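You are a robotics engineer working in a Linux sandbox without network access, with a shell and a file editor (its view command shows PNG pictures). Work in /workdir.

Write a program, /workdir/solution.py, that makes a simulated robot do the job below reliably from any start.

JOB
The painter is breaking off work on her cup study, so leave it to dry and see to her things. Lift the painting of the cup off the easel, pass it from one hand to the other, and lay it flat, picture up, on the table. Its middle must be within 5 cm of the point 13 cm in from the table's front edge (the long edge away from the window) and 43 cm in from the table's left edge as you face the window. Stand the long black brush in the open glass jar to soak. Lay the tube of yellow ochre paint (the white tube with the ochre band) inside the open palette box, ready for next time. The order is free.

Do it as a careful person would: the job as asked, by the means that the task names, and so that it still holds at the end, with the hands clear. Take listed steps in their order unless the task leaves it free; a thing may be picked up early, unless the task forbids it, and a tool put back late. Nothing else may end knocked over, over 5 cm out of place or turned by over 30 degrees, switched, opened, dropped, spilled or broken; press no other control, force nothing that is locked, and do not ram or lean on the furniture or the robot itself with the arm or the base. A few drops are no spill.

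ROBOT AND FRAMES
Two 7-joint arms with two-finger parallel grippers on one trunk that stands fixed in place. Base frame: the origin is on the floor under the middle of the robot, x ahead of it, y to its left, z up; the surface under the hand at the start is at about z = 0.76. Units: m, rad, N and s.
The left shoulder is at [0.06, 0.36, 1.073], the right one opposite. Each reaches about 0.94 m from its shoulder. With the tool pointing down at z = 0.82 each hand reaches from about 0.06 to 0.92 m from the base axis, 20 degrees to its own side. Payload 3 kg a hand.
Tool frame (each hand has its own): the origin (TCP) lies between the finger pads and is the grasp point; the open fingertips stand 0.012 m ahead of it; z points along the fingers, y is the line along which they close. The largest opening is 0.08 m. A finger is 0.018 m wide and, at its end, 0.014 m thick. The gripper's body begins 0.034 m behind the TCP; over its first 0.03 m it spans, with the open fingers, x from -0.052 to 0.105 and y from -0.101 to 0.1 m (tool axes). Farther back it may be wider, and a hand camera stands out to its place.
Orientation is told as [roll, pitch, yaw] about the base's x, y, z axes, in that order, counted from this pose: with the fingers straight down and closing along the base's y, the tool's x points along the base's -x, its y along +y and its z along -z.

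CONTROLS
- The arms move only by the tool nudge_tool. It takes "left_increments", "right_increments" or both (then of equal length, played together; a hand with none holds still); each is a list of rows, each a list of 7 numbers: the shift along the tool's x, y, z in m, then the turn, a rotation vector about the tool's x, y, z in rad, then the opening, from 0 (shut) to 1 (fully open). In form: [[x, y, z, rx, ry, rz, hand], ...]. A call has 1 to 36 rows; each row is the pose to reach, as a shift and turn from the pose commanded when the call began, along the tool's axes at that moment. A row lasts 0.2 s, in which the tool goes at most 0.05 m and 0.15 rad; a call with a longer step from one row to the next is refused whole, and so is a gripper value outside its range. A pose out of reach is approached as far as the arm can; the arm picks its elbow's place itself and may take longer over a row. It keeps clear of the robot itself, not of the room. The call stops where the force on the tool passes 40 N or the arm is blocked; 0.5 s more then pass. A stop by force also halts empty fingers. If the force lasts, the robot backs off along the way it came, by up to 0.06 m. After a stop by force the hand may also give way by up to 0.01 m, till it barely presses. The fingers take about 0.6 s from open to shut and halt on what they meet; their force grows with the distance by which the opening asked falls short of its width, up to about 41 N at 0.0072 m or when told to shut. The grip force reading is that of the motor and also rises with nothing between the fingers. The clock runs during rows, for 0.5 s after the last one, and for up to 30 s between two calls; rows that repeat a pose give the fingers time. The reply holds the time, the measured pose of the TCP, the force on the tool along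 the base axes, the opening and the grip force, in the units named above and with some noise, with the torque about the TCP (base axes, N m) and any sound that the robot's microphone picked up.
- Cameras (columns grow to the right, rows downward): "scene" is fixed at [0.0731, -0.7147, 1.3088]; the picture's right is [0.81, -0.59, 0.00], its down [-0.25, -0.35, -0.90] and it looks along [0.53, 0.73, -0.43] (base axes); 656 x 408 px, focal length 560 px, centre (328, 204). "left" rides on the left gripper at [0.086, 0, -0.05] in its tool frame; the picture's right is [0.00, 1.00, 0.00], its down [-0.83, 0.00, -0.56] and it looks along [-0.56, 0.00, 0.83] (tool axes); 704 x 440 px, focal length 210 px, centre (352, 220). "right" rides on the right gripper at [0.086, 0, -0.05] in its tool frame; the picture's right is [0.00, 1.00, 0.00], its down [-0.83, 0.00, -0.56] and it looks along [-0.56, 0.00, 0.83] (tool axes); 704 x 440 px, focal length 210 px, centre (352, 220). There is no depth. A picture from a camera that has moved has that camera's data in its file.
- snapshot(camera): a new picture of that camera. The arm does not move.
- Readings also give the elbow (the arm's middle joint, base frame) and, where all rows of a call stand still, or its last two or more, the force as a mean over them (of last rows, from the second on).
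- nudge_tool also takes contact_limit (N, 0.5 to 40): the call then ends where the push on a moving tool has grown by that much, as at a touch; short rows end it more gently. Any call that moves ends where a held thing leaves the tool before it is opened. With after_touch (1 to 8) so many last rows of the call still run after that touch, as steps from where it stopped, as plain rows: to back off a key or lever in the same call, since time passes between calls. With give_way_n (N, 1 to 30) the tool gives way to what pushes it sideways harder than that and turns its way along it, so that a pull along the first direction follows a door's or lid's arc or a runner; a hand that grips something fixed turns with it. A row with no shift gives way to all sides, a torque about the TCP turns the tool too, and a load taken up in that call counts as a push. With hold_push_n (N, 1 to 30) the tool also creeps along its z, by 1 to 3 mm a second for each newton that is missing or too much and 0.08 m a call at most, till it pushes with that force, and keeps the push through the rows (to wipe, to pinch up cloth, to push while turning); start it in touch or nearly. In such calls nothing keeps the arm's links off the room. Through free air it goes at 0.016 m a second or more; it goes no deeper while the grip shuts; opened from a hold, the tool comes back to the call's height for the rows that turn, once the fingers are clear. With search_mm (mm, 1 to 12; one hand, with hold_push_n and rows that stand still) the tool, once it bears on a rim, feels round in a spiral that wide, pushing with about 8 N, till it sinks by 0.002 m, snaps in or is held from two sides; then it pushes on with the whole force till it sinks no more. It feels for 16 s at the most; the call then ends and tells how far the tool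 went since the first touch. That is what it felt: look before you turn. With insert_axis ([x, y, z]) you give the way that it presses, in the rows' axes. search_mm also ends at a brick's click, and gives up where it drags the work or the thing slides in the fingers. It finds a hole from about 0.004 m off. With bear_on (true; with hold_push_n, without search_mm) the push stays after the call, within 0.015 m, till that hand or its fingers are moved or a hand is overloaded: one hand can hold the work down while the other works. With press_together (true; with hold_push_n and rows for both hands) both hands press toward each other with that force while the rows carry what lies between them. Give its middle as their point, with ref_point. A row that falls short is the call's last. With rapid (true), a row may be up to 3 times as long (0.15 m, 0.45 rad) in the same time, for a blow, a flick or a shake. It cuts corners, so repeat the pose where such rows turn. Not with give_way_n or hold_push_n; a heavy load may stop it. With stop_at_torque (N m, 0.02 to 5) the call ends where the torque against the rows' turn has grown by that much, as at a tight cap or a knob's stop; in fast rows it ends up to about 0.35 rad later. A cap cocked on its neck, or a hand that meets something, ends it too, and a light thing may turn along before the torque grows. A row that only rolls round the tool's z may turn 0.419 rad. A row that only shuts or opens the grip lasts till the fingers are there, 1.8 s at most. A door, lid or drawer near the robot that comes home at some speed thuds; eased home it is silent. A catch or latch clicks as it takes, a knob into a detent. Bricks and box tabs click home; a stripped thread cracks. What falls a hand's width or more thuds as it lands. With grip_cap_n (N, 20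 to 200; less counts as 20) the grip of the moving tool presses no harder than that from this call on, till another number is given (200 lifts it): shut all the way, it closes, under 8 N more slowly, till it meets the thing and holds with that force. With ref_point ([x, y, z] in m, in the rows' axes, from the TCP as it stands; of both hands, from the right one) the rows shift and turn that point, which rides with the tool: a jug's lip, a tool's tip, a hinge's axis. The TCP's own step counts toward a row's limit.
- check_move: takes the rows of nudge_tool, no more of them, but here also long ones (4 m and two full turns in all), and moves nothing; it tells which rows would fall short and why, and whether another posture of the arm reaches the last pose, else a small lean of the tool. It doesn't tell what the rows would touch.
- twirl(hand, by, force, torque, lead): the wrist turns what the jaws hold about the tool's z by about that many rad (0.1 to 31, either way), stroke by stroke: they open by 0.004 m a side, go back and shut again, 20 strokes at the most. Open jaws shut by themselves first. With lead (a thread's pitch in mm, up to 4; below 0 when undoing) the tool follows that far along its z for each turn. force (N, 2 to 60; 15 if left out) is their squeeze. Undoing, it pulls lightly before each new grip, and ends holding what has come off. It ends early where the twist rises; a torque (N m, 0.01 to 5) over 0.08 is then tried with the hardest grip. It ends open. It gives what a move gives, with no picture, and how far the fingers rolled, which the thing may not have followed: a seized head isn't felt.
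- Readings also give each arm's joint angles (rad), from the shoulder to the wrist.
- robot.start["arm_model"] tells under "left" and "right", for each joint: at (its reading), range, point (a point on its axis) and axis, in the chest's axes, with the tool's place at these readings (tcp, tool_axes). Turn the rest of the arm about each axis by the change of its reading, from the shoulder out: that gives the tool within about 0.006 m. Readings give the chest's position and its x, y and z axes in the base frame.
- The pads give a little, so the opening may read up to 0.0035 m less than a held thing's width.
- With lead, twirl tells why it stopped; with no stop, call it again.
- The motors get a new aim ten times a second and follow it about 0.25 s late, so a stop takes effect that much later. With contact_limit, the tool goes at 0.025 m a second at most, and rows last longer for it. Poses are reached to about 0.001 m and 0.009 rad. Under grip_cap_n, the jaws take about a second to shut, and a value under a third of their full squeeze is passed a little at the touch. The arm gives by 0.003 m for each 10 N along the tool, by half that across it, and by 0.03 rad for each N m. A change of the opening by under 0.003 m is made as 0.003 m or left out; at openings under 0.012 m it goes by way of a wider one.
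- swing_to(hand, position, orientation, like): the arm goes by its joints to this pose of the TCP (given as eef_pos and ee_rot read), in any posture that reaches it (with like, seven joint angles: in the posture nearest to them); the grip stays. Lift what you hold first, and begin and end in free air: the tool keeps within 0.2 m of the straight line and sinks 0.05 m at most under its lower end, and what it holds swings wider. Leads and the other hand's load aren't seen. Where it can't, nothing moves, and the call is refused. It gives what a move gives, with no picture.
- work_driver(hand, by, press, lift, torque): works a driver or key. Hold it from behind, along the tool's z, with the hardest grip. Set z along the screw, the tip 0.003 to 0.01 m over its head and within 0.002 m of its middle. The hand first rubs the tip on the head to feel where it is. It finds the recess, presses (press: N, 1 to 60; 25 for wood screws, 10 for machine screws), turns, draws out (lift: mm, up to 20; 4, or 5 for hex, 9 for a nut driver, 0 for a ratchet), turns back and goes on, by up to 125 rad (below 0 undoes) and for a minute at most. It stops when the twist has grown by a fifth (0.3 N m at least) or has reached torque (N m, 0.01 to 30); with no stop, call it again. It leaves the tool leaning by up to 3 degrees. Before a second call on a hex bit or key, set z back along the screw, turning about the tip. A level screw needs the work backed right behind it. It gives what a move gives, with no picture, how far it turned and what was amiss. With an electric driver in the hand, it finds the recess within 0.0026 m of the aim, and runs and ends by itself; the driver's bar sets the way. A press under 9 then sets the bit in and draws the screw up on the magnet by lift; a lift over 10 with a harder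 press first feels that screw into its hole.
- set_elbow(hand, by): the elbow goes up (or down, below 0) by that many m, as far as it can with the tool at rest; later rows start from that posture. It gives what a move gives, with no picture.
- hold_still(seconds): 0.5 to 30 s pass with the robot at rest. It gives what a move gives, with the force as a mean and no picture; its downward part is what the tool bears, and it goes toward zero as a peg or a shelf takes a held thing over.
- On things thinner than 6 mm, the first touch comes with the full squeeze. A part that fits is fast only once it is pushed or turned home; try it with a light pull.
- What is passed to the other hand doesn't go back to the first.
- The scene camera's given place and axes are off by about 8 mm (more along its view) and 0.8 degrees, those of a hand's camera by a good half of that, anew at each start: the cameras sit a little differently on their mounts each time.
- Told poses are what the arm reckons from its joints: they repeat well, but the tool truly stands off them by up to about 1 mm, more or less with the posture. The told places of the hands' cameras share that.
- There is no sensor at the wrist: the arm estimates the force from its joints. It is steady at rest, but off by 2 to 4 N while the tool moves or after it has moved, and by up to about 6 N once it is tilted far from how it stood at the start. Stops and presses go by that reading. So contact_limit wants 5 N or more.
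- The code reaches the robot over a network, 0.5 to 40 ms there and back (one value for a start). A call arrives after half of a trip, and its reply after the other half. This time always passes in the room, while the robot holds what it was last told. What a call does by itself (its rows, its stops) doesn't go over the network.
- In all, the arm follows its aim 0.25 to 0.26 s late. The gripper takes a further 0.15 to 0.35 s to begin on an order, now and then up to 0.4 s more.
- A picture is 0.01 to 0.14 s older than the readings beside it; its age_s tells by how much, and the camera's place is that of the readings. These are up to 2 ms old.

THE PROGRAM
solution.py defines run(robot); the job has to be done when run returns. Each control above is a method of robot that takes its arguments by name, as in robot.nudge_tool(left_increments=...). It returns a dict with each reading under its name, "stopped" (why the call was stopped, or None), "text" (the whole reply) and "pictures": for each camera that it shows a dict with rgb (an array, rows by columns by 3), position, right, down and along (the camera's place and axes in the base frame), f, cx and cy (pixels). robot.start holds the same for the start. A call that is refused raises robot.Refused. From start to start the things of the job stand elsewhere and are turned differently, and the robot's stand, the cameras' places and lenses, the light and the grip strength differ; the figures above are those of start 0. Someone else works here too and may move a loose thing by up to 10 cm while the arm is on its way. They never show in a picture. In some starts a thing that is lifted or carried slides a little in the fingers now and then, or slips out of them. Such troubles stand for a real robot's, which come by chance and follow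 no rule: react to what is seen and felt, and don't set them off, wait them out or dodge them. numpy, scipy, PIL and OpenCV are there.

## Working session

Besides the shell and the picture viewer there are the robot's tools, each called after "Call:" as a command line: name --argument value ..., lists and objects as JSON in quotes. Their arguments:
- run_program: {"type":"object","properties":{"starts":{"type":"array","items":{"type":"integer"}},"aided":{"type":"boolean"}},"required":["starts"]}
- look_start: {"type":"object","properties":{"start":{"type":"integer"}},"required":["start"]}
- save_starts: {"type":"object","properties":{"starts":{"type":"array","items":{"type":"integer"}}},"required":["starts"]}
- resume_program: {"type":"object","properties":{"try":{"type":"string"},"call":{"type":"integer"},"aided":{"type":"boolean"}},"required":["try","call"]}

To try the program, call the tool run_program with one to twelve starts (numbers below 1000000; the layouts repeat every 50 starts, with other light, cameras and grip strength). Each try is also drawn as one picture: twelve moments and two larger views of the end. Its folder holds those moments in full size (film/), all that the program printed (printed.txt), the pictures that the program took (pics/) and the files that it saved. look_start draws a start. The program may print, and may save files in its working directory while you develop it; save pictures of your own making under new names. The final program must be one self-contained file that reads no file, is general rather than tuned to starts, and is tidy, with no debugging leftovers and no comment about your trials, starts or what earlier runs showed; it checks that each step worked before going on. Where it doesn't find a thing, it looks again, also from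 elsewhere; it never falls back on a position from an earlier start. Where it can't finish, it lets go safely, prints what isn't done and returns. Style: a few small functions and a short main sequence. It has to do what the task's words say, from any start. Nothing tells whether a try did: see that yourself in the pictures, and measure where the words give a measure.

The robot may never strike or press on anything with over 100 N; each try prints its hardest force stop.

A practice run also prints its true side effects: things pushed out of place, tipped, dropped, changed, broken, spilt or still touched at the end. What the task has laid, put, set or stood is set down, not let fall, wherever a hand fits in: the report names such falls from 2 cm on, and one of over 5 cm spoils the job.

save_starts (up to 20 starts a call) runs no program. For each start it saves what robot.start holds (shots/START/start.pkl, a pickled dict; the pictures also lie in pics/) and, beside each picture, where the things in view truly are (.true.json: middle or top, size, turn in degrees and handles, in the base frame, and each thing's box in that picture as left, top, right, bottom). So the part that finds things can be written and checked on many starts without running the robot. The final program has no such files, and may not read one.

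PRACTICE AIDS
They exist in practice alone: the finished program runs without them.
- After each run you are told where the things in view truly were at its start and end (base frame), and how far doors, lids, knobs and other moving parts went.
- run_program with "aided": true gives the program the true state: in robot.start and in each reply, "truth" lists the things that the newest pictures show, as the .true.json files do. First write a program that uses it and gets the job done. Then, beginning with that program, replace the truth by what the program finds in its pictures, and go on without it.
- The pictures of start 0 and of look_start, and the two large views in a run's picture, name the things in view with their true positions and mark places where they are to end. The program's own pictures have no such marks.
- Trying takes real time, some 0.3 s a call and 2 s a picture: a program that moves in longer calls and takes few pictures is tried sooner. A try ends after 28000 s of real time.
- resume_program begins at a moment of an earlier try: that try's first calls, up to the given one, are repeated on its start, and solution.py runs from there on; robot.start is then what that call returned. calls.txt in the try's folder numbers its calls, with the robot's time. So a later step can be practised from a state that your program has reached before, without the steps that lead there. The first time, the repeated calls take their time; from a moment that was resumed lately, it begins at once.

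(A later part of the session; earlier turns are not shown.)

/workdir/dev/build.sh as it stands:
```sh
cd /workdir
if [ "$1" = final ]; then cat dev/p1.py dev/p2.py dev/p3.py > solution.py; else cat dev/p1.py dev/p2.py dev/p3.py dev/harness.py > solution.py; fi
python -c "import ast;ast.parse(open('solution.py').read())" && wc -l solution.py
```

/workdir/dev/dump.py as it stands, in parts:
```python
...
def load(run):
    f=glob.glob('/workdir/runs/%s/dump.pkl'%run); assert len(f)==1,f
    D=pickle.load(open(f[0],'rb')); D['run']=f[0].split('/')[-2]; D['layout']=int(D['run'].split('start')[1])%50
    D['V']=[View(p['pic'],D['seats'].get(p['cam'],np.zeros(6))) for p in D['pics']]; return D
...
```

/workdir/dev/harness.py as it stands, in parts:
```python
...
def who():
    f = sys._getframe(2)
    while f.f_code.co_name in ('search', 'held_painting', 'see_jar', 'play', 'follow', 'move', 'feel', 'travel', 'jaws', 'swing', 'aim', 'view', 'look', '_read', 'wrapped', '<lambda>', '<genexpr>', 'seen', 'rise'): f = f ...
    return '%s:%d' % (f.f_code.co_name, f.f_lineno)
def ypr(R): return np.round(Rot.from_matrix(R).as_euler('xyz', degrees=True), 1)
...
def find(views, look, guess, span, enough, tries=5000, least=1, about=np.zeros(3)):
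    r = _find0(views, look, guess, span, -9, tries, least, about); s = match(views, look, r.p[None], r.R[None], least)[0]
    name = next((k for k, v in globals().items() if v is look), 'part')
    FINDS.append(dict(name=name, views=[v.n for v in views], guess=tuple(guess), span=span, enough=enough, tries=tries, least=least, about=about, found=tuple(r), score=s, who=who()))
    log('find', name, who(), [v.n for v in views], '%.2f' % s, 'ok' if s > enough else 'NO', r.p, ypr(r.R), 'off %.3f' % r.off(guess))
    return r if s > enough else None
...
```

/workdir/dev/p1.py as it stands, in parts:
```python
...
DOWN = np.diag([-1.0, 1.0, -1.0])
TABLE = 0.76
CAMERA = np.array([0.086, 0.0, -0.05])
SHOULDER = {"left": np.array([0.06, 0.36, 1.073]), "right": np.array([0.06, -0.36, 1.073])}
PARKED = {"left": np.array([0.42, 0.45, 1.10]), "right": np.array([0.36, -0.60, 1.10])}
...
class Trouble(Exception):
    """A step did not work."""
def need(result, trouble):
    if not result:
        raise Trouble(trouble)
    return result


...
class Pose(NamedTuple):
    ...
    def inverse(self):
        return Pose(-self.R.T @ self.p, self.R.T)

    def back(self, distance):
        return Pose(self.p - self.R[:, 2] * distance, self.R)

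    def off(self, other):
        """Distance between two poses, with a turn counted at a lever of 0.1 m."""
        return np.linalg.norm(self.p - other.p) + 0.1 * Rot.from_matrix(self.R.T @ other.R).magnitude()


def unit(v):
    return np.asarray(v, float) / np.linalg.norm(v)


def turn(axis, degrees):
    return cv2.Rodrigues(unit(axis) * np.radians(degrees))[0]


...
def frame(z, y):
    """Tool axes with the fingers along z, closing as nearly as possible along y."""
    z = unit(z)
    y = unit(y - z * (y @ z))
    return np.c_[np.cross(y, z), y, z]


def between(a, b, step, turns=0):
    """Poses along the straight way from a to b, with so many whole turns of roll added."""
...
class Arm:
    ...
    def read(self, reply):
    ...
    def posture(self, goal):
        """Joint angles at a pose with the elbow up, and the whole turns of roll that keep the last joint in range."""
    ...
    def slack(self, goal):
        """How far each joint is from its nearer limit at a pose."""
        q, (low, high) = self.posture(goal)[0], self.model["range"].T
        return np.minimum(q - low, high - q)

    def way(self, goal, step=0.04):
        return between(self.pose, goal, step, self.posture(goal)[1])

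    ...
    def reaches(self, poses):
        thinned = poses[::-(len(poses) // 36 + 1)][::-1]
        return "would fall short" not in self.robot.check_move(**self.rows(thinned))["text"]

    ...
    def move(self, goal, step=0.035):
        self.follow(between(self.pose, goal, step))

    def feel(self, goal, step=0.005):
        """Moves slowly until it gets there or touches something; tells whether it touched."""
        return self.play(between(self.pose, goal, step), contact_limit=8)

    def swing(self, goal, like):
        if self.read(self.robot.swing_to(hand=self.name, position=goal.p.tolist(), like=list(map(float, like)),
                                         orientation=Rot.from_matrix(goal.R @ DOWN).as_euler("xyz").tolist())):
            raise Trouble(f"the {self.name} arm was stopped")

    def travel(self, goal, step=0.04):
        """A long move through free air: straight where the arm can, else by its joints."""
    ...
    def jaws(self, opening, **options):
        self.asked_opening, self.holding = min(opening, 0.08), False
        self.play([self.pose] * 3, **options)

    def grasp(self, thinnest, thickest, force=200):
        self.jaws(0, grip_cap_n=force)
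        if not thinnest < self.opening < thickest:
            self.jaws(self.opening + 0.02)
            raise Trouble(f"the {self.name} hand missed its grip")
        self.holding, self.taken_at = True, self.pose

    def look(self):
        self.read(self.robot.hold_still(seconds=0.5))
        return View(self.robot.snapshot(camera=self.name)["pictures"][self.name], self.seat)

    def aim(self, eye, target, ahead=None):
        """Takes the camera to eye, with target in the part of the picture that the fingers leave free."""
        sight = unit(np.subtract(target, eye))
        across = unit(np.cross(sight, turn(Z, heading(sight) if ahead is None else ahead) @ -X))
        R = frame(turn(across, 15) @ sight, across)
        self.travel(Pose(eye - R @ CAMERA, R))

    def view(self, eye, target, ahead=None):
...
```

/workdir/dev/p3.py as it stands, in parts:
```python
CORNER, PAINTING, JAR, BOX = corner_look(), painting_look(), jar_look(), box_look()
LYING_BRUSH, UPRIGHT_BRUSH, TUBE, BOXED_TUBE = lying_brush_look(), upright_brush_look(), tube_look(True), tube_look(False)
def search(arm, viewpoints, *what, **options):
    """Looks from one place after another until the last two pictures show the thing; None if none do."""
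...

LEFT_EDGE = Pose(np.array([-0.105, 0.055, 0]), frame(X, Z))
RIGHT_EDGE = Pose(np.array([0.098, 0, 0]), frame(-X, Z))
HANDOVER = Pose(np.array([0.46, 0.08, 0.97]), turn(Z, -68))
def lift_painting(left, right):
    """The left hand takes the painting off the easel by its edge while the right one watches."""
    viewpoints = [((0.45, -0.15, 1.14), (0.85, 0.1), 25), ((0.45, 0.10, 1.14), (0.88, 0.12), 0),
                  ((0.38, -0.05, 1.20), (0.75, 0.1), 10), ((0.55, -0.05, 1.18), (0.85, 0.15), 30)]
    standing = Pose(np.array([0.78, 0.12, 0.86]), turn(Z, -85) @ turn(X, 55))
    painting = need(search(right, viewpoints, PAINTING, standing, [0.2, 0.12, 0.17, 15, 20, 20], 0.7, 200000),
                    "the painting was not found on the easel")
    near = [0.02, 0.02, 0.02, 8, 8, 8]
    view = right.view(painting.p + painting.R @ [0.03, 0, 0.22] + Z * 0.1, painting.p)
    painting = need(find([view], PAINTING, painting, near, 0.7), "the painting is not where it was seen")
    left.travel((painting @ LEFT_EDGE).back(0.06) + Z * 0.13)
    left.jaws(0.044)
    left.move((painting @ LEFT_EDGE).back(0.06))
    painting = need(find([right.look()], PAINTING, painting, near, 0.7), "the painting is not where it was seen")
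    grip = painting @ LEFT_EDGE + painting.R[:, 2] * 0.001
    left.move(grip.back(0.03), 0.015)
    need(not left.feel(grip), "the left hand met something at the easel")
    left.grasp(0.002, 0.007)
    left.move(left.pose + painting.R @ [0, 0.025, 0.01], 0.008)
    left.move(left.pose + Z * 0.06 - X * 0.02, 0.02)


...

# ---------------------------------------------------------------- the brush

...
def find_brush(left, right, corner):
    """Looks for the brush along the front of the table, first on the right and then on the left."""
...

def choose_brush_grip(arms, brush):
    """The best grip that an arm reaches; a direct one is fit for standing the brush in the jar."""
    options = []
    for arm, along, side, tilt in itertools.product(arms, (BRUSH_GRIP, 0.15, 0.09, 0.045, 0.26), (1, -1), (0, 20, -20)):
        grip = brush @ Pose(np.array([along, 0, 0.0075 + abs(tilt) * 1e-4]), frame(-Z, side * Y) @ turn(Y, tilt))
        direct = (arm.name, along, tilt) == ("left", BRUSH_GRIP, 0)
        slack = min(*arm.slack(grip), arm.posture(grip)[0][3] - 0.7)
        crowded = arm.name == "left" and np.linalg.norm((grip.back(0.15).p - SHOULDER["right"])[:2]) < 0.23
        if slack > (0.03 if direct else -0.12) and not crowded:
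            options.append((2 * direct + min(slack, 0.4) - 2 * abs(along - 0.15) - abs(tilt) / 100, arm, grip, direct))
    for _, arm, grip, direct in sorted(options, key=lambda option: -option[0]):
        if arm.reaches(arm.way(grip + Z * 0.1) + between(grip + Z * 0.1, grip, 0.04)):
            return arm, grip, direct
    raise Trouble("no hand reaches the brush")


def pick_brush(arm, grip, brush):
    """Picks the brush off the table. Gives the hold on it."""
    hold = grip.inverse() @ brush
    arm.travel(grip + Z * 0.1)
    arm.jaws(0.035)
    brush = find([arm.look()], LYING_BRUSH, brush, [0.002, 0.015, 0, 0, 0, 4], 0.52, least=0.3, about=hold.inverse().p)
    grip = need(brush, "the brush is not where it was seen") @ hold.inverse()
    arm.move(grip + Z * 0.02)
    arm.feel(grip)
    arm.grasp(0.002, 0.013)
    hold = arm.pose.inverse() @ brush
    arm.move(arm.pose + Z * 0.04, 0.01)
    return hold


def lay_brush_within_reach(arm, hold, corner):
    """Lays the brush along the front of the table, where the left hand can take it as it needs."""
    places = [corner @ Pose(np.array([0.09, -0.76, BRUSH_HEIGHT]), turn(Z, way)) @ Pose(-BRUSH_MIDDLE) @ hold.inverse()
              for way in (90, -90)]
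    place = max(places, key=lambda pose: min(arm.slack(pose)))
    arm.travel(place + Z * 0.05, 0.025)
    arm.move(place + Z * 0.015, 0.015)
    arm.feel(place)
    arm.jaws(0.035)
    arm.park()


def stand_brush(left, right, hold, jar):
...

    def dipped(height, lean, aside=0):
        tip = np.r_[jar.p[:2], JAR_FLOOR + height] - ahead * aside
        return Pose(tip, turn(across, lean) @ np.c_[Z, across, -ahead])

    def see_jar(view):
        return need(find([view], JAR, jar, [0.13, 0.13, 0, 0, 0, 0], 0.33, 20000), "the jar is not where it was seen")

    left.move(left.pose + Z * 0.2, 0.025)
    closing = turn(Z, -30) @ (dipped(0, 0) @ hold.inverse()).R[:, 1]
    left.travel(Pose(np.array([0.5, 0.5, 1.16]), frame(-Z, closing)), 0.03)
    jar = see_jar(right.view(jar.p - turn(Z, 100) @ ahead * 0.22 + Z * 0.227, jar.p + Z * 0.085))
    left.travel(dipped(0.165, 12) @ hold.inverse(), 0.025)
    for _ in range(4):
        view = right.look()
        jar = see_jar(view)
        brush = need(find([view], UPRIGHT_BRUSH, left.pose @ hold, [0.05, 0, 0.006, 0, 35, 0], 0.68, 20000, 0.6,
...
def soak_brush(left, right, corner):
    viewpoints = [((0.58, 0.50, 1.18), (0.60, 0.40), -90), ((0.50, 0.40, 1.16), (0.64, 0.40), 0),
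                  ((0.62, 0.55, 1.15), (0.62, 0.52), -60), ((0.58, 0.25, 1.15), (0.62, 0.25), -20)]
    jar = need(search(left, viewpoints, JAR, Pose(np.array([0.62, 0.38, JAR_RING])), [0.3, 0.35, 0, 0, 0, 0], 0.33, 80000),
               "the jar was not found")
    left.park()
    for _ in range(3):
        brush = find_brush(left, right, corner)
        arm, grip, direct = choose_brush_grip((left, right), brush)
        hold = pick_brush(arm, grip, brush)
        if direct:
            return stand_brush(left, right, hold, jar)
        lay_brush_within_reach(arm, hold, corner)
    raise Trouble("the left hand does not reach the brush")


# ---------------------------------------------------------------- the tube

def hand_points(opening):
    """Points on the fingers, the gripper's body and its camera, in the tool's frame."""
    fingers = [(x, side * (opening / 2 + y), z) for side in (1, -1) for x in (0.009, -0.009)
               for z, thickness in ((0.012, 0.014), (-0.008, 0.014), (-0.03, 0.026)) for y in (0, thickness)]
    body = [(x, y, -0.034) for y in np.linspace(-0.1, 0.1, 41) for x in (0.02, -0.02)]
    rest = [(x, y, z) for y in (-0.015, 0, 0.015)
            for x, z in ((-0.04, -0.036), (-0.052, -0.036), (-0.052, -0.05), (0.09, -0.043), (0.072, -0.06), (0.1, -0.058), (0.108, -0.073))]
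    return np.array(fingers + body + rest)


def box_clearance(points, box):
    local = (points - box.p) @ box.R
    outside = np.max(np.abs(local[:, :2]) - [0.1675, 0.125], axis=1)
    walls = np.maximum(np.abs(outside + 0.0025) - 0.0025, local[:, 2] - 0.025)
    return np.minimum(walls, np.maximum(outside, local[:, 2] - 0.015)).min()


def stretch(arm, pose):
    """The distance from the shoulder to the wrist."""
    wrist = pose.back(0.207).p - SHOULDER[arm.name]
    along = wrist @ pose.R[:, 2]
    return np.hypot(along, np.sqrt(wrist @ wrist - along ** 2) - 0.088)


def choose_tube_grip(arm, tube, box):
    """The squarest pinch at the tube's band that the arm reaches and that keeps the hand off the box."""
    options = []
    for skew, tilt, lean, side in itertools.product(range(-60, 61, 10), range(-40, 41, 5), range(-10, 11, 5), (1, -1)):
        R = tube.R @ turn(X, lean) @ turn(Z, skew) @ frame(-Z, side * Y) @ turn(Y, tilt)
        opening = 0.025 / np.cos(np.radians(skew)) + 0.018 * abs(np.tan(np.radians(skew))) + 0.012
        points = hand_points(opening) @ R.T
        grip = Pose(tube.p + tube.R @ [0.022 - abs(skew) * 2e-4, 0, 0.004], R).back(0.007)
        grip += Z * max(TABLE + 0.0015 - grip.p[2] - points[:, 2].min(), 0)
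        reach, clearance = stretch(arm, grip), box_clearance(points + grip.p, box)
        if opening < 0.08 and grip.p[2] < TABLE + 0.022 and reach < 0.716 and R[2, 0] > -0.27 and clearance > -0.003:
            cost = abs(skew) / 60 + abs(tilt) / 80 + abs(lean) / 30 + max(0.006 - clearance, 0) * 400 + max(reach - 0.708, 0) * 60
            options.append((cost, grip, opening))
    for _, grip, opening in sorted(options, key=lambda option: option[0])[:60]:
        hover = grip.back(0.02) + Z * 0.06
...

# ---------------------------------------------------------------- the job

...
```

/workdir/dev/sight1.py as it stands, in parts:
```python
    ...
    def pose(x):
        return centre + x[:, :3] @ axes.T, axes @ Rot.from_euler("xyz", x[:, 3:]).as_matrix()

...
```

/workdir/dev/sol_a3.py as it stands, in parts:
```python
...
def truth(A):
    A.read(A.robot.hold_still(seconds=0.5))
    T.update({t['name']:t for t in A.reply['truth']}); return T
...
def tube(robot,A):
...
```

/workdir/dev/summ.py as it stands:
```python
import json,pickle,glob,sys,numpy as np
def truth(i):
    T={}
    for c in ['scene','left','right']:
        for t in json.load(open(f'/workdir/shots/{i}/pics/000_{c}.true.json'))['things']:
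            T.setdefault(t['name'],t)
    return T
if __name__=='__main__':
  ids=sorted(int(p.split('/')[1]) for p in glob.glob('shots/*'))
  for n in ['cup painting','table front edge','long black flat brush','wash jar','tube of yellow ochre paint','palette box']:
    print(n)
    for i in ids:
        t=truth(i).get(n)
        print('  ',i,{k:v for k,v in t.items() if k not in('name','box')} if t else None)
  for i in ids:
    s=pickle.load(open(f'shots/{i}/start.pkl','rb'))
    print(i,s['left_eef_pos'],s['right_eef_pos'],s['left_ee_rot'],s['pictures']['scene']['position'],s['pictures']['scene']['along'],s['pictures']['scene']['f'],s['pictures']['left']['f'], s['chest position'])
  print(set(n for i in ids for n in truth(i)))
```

```bash
cd /workdir && cat > /tmp/t2.py <<'E'
exec(open('/workdir/dev/dump.py').read().split("if __name__")[0])
class Fake:
    def __init__(s,i): s.start=pickle.load(open('/workdir/shots/%d/start.pkl'%i,'rb'))
def arm(i,n):
    A=Arm(Fake(i),n); h=Pose(PARKED[n],DOWN); A.q=A.posture(h)[0]; A.pose=h; return A
if __name__=='__main__':
  L=arm(0,'left')
  for rot in (0,10,15,20):
    E=Pose(np.array([-0.105,0.068,0]),turn(Z,-rot)@frame(X,Z))
    for xe,ye in((.33,-.2),(.48,-.15),(.33,-.1)):
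        P=Pose(np.array([xe+.388,ye+.272,.86]),turn(Z,-74)@turn(X,52)); g=P@E
        pts=hand_points(.044)@g.R.T+g.p; s=L.slack(g)
        print(rot,xe,ye,'low %.3f box %.3f'%(pts[:,2].min(),pts[-21:,2].min()),'slack',s.round(2),'%.3f'%stretch(L,g))
    print('   handover',L.slack(HANDOVER@E).round(2))
  R=arm(19,'right'); tube=Pose(np.array([.95,-.277,.767]),turn(Z,-90)); box=Pose(np.array([.683,-.197,.77]),turn(Z,180))
  for along,w in((.022,.025),(.048,.015),(-.04,.035)):
    res=[]
    for skew,tilt,lean,side in itertools.product(range(-80,81,5),range(-60,61,5),range(-15,16,5),(1,-1)):
        Rm=tube.R@turn(X,lean)@turn(Z,skew)@frame(-Z,side*Y)@turn(Y,tilt)
        op=w/np.cos(np.radians(skew))+.018*abs(np.tan(np.radians(skew)))+.008
        if op>.08: continue
        pts=hand_points(op)@Rm.T
        g=Pose(tube.p+tube.R@[along,0,.004],Rm).back(.007); g+=Z*max(TABLE+.0015-g.p[2]-pts[:,2].min(),0)
        if g.p[2]<TABLE+.022: res.append((stretch(R,g),skew,tilt,lean,side,op,g.p[2],box_clearance(pts+g.p,box),Rm[2,0]))
    print(along); print(np.array(sorted(res)[:4]))
E
python /tmp/t2.py
```

```text
0 0.33 -0.2 low 0.836 box 0.863 slack [2.84 0.99 2.86 1.26 1.08 1.71 0.81] 0.548
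0 0.48 -0.15 low 0.836 box 0.863 slack [2.78 0.49 2.86 0.8  1.18 1.72 0.42] 0.696
0 0.33 -0.1 low 0.836 box 0.863 slack [2.67 0.96 2.86 1.29 1.22 1.61 0.78] 0.557
   handover [2.79 1.65 2.86 0.33 1.   1.66 0.16]
10 0.33 -0.2 low 0.841 box 0.869 slack [2.85 1.   2.86 1.32 1.26 1.76 0.71] 0.562
10 0.48 -0.15 low 0.841 box 0.869 slack [2.78 0.4  2.86 0.58 1.38 1.69 0.27] 0.711
10 0.33 -0.1 low 0.841 box 0.869 slack [2.68 0.97 2.86 1.36 1.39 1.65 0.69] 0.572
   handover [2.75 1.59 2.86 0.43 1.2  1.59 0.11]
15 0.33 -0.2 low 0.844 box 0.872 slack [2.85 1.   2.86 1.35 1.35 1.78 0.66] 0.570
15 0.48 -0.15 low 0.844 box 0.872 slack [2.78 0.28 2.86 0.35 1.48 1.65 0.14] 0.720
15 0.33 -0.1 low 0.844 box 0.872 slack [2.68 0.97 2.86 1.4  1.48 1.66 0.65] 0.580
   handover [2.74 1.55 2.86 0.48 1.29 1.55 0.09]
20 0.33 -0.2 low 0.846 box 0.876 slack [2.86 0.99 2.86 1.39 1.44 1.79 0.6 ] 0.578
20 0.48 -0.15 low 0.846 box 0.876 slack [2.78 0.28 2.85 0.33 1.56 1.63 0.11] 0.730
20 0.33 -0.1 low 0.846 box 0.876 slack [2.69 0.97 2.86 1.43 1.56 1.67 0.6 ] 0.589
   handover [2.73 1.51 2.86 0.54 1.38 1.52 0.08]
0.022
[[  0.713 -55.     40.     10.      1.      0.077   0.781   0.006   0.742]
 [  0.715 -55.     45.      5.      1.      0.077   0.779   0.006   0.755]
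 [  0.716 -50.     40.     10.      1.      0.068   0.782   0.002   0.735]
 [  0.716 -55.     35.     10.      1.      0.077   0.782   0.007   0.681]]
0.048
[[  0.71  -60.     40.     10.      1.      0.069   0.78    0.011   0.748]
 [  0.712 -60.     45.      5.      1.      0.069   0.778   0.011   0.758]
 [  0.713  60.     40.     10.     -1.      0.069   0.78    0.025   0.748]
 [  0.713 -55.     40.     10.      1.      0.06    0.781   0.006   0.742]]
-0.04
[[  0.725 -45.     45.      5.      1.      0.075   0.779  -0.003   0.748]
 [  0.728 -45.     50.      0.      1.      0.075   0.778  -0.002   0.766]
 [  0.728 -45.     40.      5.      1.      0.075   0.78   -0.002   0.688]
 [  0.729 -45.     55.     -5.      1.      0.075   0.781  -0.002   0.781]]
```

```bash
cd /workdir && python - <<'E'
def sub(f,a,b,n=1):
    s=open(f).read(); assert s.count(a)==n,(f,a,s.count(a))
    open(f,'w').write(s.replace(a,b))
p1,p3='dev/p1.py','dev/p3.py'
sub(p3,'Pose(np.array([-0.105, 0.055, 0]), frame(X, Z))','Pose(np.array([-0.105, 0.068, 0]), turn(Z, -5) @ frame(X, Z))')
sub(p1,'''    def way(self, goal''','''    def stretch(self, pose):
        """The distance from the shoulder to the wrist at a pose; at LONGEST the arm is straight."""
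        wrist = pose.back(0.207).p - SHOULDER[self.name]
        along = wrist @ pose.R[:, 2]
        return np.hypot(along, np.sqrt(wrist @ wrist - along ** 2) - 0.088)

    def way(self, goal''')
sub(p1,'TABLE = 0.76\n','TABLE = 0.76\nLONGEST = 0.716\n')
sub(p1,'''        self.travel(Pose(eye - R @ CAMERA, R))
''','''        pose = Pose(eye - R @ CAMERA, R)
        if self.stretch(pose) > LONGEST - 0.02:
            return self.aim(eye + 0.01 * unit((SHOULDER[self.name] - eye) * [1, 1, 0]), target, ahead)
        self.travel(pose)
''')
sub(p1,'''    def swing(self, goal, like):''','''    def settle(self, goal, early):
        """Feels its way to a pose, and allows a touch only so early."""
        self.feel(goal)
        need(np.linalg.norm(self.pose.p - goal.p) < early, f"the {self.name} hand met something")

    def swing(self, goal, like):''')
sub(p3,'need(not left.feel(grip), "the left hand met something at the easel")','left.settle(grip, 0.004)')
sub(p3,'''    left.move((painting @ LEFT_EDGE).back(0.06))
''','''    left.move((painting @ LEFT_EDGE).back(0.06) + Z * 0.04)
    left.settle((painting @ LEFT_EDGE).back(0.06), 0.01)
''')
sub(p3,'''    left.move(grip.back(0.03), 0.015)
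''','''    left.settle(grip.back(0.04), 0.004)
''')
s=open(p3).read()
i=s.index('def hand_points'); j=s.index('def stretch(arm'); k=s.index('# ---------------------------------------------------------------- the job')
t=s.index('# ---------------------------------------------------------------- the tube')
box='''# ---------------------------------------------------------------- the palette box

OVER_BOX = [((0.38, -0.25, 1.12), (0.60, -0.25), 0), ((0.55, -0.22, 1.12), (0.70, -0.25), 0),
            ((0.58, 0.04, 1.10), (0.62, -0.15), -70), ((0.60, -0.36, 1.10), (0.68, -0.24), 60)]


def find_box(arm):
    return need(search(arm, OVER_BOX, BOX, Pose(np.array([0.6, -0.25, TABLE + 0.01])), [0.3, 0.3, 0, 0, 0, 180], 0.45, 60000),
                "the palette box was not found")


'''+s[i:j]
tube='''# ---------------------------------------------------------------- the tube

TUBE_HEIGHT = TABLE + 0.007
TUBE_PINCHES = [(0.022, 0.025, range(-60, 61, 5)), (0.053, 0.015, (-10, 0, 10))]  # band and cap: place, width, skews


def tube_grips(arm, tube, box):
    """Pinches of the tube that keep the hand off the table and the box, each with a cost, its opening and its hold."""
    for along, width, skews in TUBE_PINCHES:
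        for skew, tilt, lean, side in itertools.product(skews, range(-45, 46, 5), range(-10, 11, 5), (1, -1)):
            pinched = tube @ Pose(np.array([along - abs(skew) * 2e-4, 0, 0.004]), turn(Z, skew))
            R = tube.R @ turn(X, lean) @ turn(Z, skew) @ frame(-Z, side * Y) @ turn(Y, tilt)
            grip, taken = Pose(pinched.p, R).back(0.007), (width + 0.018 * abs(np.sin(np.radians(skew)))) / np.cos(np.radians(skew))
            if R[2, 0] < -0.27 or taken > 0.073:
                continue
            opening = min(taken + (0.012 if skew else 0.009), 0.08)
            points = hand_points(opening) @ R.T
            grip += Z * max(TABLE + 0.0015 - grip.p[2] - points[:, 2].min(), 0)
            reach, clearance = arm.stretch(grip), box_clearance(points + grip.p, box)
            if grip.p[2] < TABLE + 0.022 and reach < LONGEST and clearance > -0.002:
                cost = abs(skew) / 60 + abs(tilt) / 80 + abs(lean) / 30 + along * 30
                cost += max(0.006 - clearance, 0) * 400 + max(reach - LONGEST + 0.008, 0) * 60
                yield cost, grip, opening, grip.inverse() @ pinched @ Pose(np.array([-along, 0, -0.004]))


def pick_tube(arm, tube, box):
    """Pinches the tube from the sides, as squarely as the arm can, and lifts it. Gives the hold on it."""
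    for _, grip, opening, hold in sorted(tube_grips(arm, tube, box), key=lambda option: option[0])[:60]:
        hover = grip.back(0.02) + Z * 0.06
        if arm.slack(grip)[6] > 0.15 and arm.reaches(arm.way(hover) + between(hover, grip, 0.03)):
            break
    else:
        raise Trouble("no grip on the tube is within reach")
    arm.travel(hover)
    arm.jaws(opening)
    seen = need(find([arm.look()], TUBE, tube, [0.012, 0.012, 0, 0, 0, 10], 0.65, least=0.6), "the tube is not where it was seen")
    grip += (seen.p - tube.p) / 2
    arm.move(grip + Z * 0.04, 0.015)
    arm.settle(grip, 0.007)
    arm.grasp(0.009, 0.04, force=20)
    arm.move(arm.pose + Z * 0.055 - X * 0.005, 0.012)
    return hold


def stow_tube(left, right, corner):
    box = find_box(right)
    tube = need(search(right, OVER_BOX[1::-1] + OVER_BOX[2:], TUBE, Pose(np.array([0.7, -0.25, TUBE_HEIGHT])),
                       [0.35, 0.3, 0, 0, 0, 180], 0.62, 300000), "the tube was not found")
    view = right.view(tube.p + [-0.13, 0, 0.25], tube.p)
    tube = need(find([view], TUBE, tube, [0.12, 0.12, 0, 0, 0, 180], 0.7, 60000), "the tube is not where it was seen")
    left.aim(box.p + [-0.05, 0.33, 0.32], box.p)
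    hold = pick_tube(right, tube, box)
    for _ in range(3):
        spot = Pose((box @ Pose(np.array([0.025, -0.035, 0.006]))).p, (right.pose @ hold).R)
        right.move(spot @ hold.inverse() + Z * 0.045, 0.025)
        seen = find([left.look()], BOX, box, [0.12, 0.12, 0, 0, 0, 35], 0.4, 20000) or box
        box, moved = seen, seen.off(box) > 0.015
        if not moved:
            break
    right.settle(spot @ hold.inverse(), 0.018)
    right.jaws(right.opening + 0.02)
    right.move(right.pose + Z * 0.15)
    need(find([right.view(box.p + [-0.05, 0, 0.3], box.p)], BOXED_TUBE, spot, [0.04, 0.04, 0, 0, 0, 45], 0.5),
         "the tube was not seen in the box")


'''
b=s.index('# ---------------------------------------------------------------- the brush')
s=s[:b]+box+s[b:t]+tube+s[k:]
open(p3,'w').write(s)
sub(p3,'def choose_brush_grip(arms, brush):','def choose_brush_grip(arms, brush, box):')
sub(p3,'''        if slack > (0.03 if direct else -0.12) and not crowded:''','''        clear = box_clearance(hand_points(0.035) @ grip.R.T + grip.p, box) > 0.006
        if slack > (0.03 if direct else -0.12) and clear and not crowded:''')
sub(p3,'''    arm.move(grip + Z * 0.02)
    arm.feel(grip)
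    arm.grasp(0.002, 0.013)
    hold = arm.pose.inverse() @ brush
    arm.move(arm.pose + Z * 0.04, 0.01)''','''    arm.move(grip + Z * 0.045)
    arm.settle(grip, 0.004)
    arm.grasp(0.002, 0.013)
    hold = arm.pose.inverse() @ brush
    arm.move(arm.pose + Z * 0.06, 0.012)''')
sub(p3,'''    arm.travel(place + Z * 0.05, 0.025)
    arm.move(place + Z * 0.015, 0.015)
    arm.feel(place)''','''    arm.travel(place + Z * 0.06, 0.025)
    arm.settle(place, 0.02)''')
sub(p3,'''        brush = find_brush(left, right, corner)
        arm, grip, direct = choose_brush_grip((left, right), brush)''','''        box = find_box(right)
        brush = find_brush(left, right, corner)
        arm, grip, direct = choose_brush_grip((left, right), brush, box)''')
sub(p3,'left.move(left.pose + Z * 0.2, 0.025)','left.move(left.pose + Z * 0.18, 0.025)')
h='dev/harness.py'; sub(h,"'seen', 'rise')","'seen', 'rise', 'settle')")
E
sh dev/build.sh; cat > /tmp/t3.py <<'E'
exec(open('/tmp/t2.py').read().split("if __name__=='__main__':\n  L")[0])
for i in range(50):
    T=truth(i); 
    if 'palette box' not in T: continue
    R=arm(i,'right'); pc=T['cup painting']['centre']; b=T['palette box']
    tube=Pose(np.array([pc[0]+.082,pc[1]-.399,.767]),turn(Z,-90)); box=Pose(np.array([*b['centre'][:2],.77]),turn(Z,b['yaw']))
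    if i not in (0,1,2,6,7,8,10,11,13,19,20,27,29,34,42): continue
    t=time.time(); G=sorted(tube_grips(R,tube,box),key=lambda o:o[0])
    for c,g,o,h in G[:60]:
        if R.slack(g)[6]>.15: print(i,len(G),'cost %.2f open %.3f'%(c,o),g.p-tube.p,ypr(g.R@DOWN),'st %.3f cl %.3f'%(R.stretch(g),box_clearance(hand_points(o)@g.R.T+g.p,box)),'%.1fs'%(time.time()-t)); break
    else: print(i,len(G),'none')
E
python /tmp/t3.py
```

```text
867 solution.py
0 181 cost 1.96 open 0.065 [-0.003 -0.016  0.01 ] [  -0.   35. -135.] st 0.693 cl 0.006 0.9s
1 257 cost 1.86 open 0.080 [-0.002 -0.01   0.011] [  0.  20. 145.] st 0.709 cl 0.008 0.8s
2 2719 cost 0.66 open 0.034 [ 0.    -0.022  0.011] [  0.   0. -90.] st 0.658 cl 0.029 0.7s
6 1539 cost 0.66 open 0.034 [ 0.    -0.022  0.011] [  0.   0. -90.] st 0.708 cl 0.017 0.7s
7 1405 cost 0.77 open 0.034 [ 0.    -0.023  0.011] [ 0. -5. 90.] st 0.709 cl 0.012 0.7s
8 270 cost 1.86 open 0.080 [-0.002 -0.01   0.011] [  0.  20. 145.] st 0.709 cl 0.008 0.8s
10 226 cost 1.93 open 0.060 [-0.002 -0.017  0.012] [  -4.5   31.7 -132.5] st 0.706 cl 0.007 0.8s
11 287 cost 1.70 open 0.060 [-0.002 -0.011  0.01 ] [  0.  30. 130.] st 0.706 cl 0.007 0.7s
13 1474 cost 0.77 open 0.034 [ 0.    -0.023  0.011] [ 0. -5. 90.] st 0.709 cl 0.015 0.8s
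19 3 cost 2.72 open 0.080 [-0.005 -0.014  0.015] [   8.5   47.9 -139.1] st 0.713 cl 0.006 0.7s
20 216 cost 1.93 open 0.060 [-0.002 -0.017  0.012] [  -4.5   31.7 -132.5] st 0.706 cl 0.007 0.8s
27 370 cost 2.39 open 0.024 [ 0.    -0.053  0.011] [  0.   0. -90.] st 0.658 cl 0.004 0.8s
29 161 cost 2.30 open 0.048 [-0.002 -0.018  0.014] [ -9.3 -14.1  67. ] st 0.713 cl 0.005 0.8s
34 1424 cost 0.77 open 0.034 [ 0.    -0.023  0.011] [ 0. -5. 90.] st 0.709 cl 0.012 0.8s
42 1389 cost 0.77 open 0.034 [ 0.    -0.023  0.011] [ 0. -5. 90.] st 0.709 cl 0.012 0.8s
```

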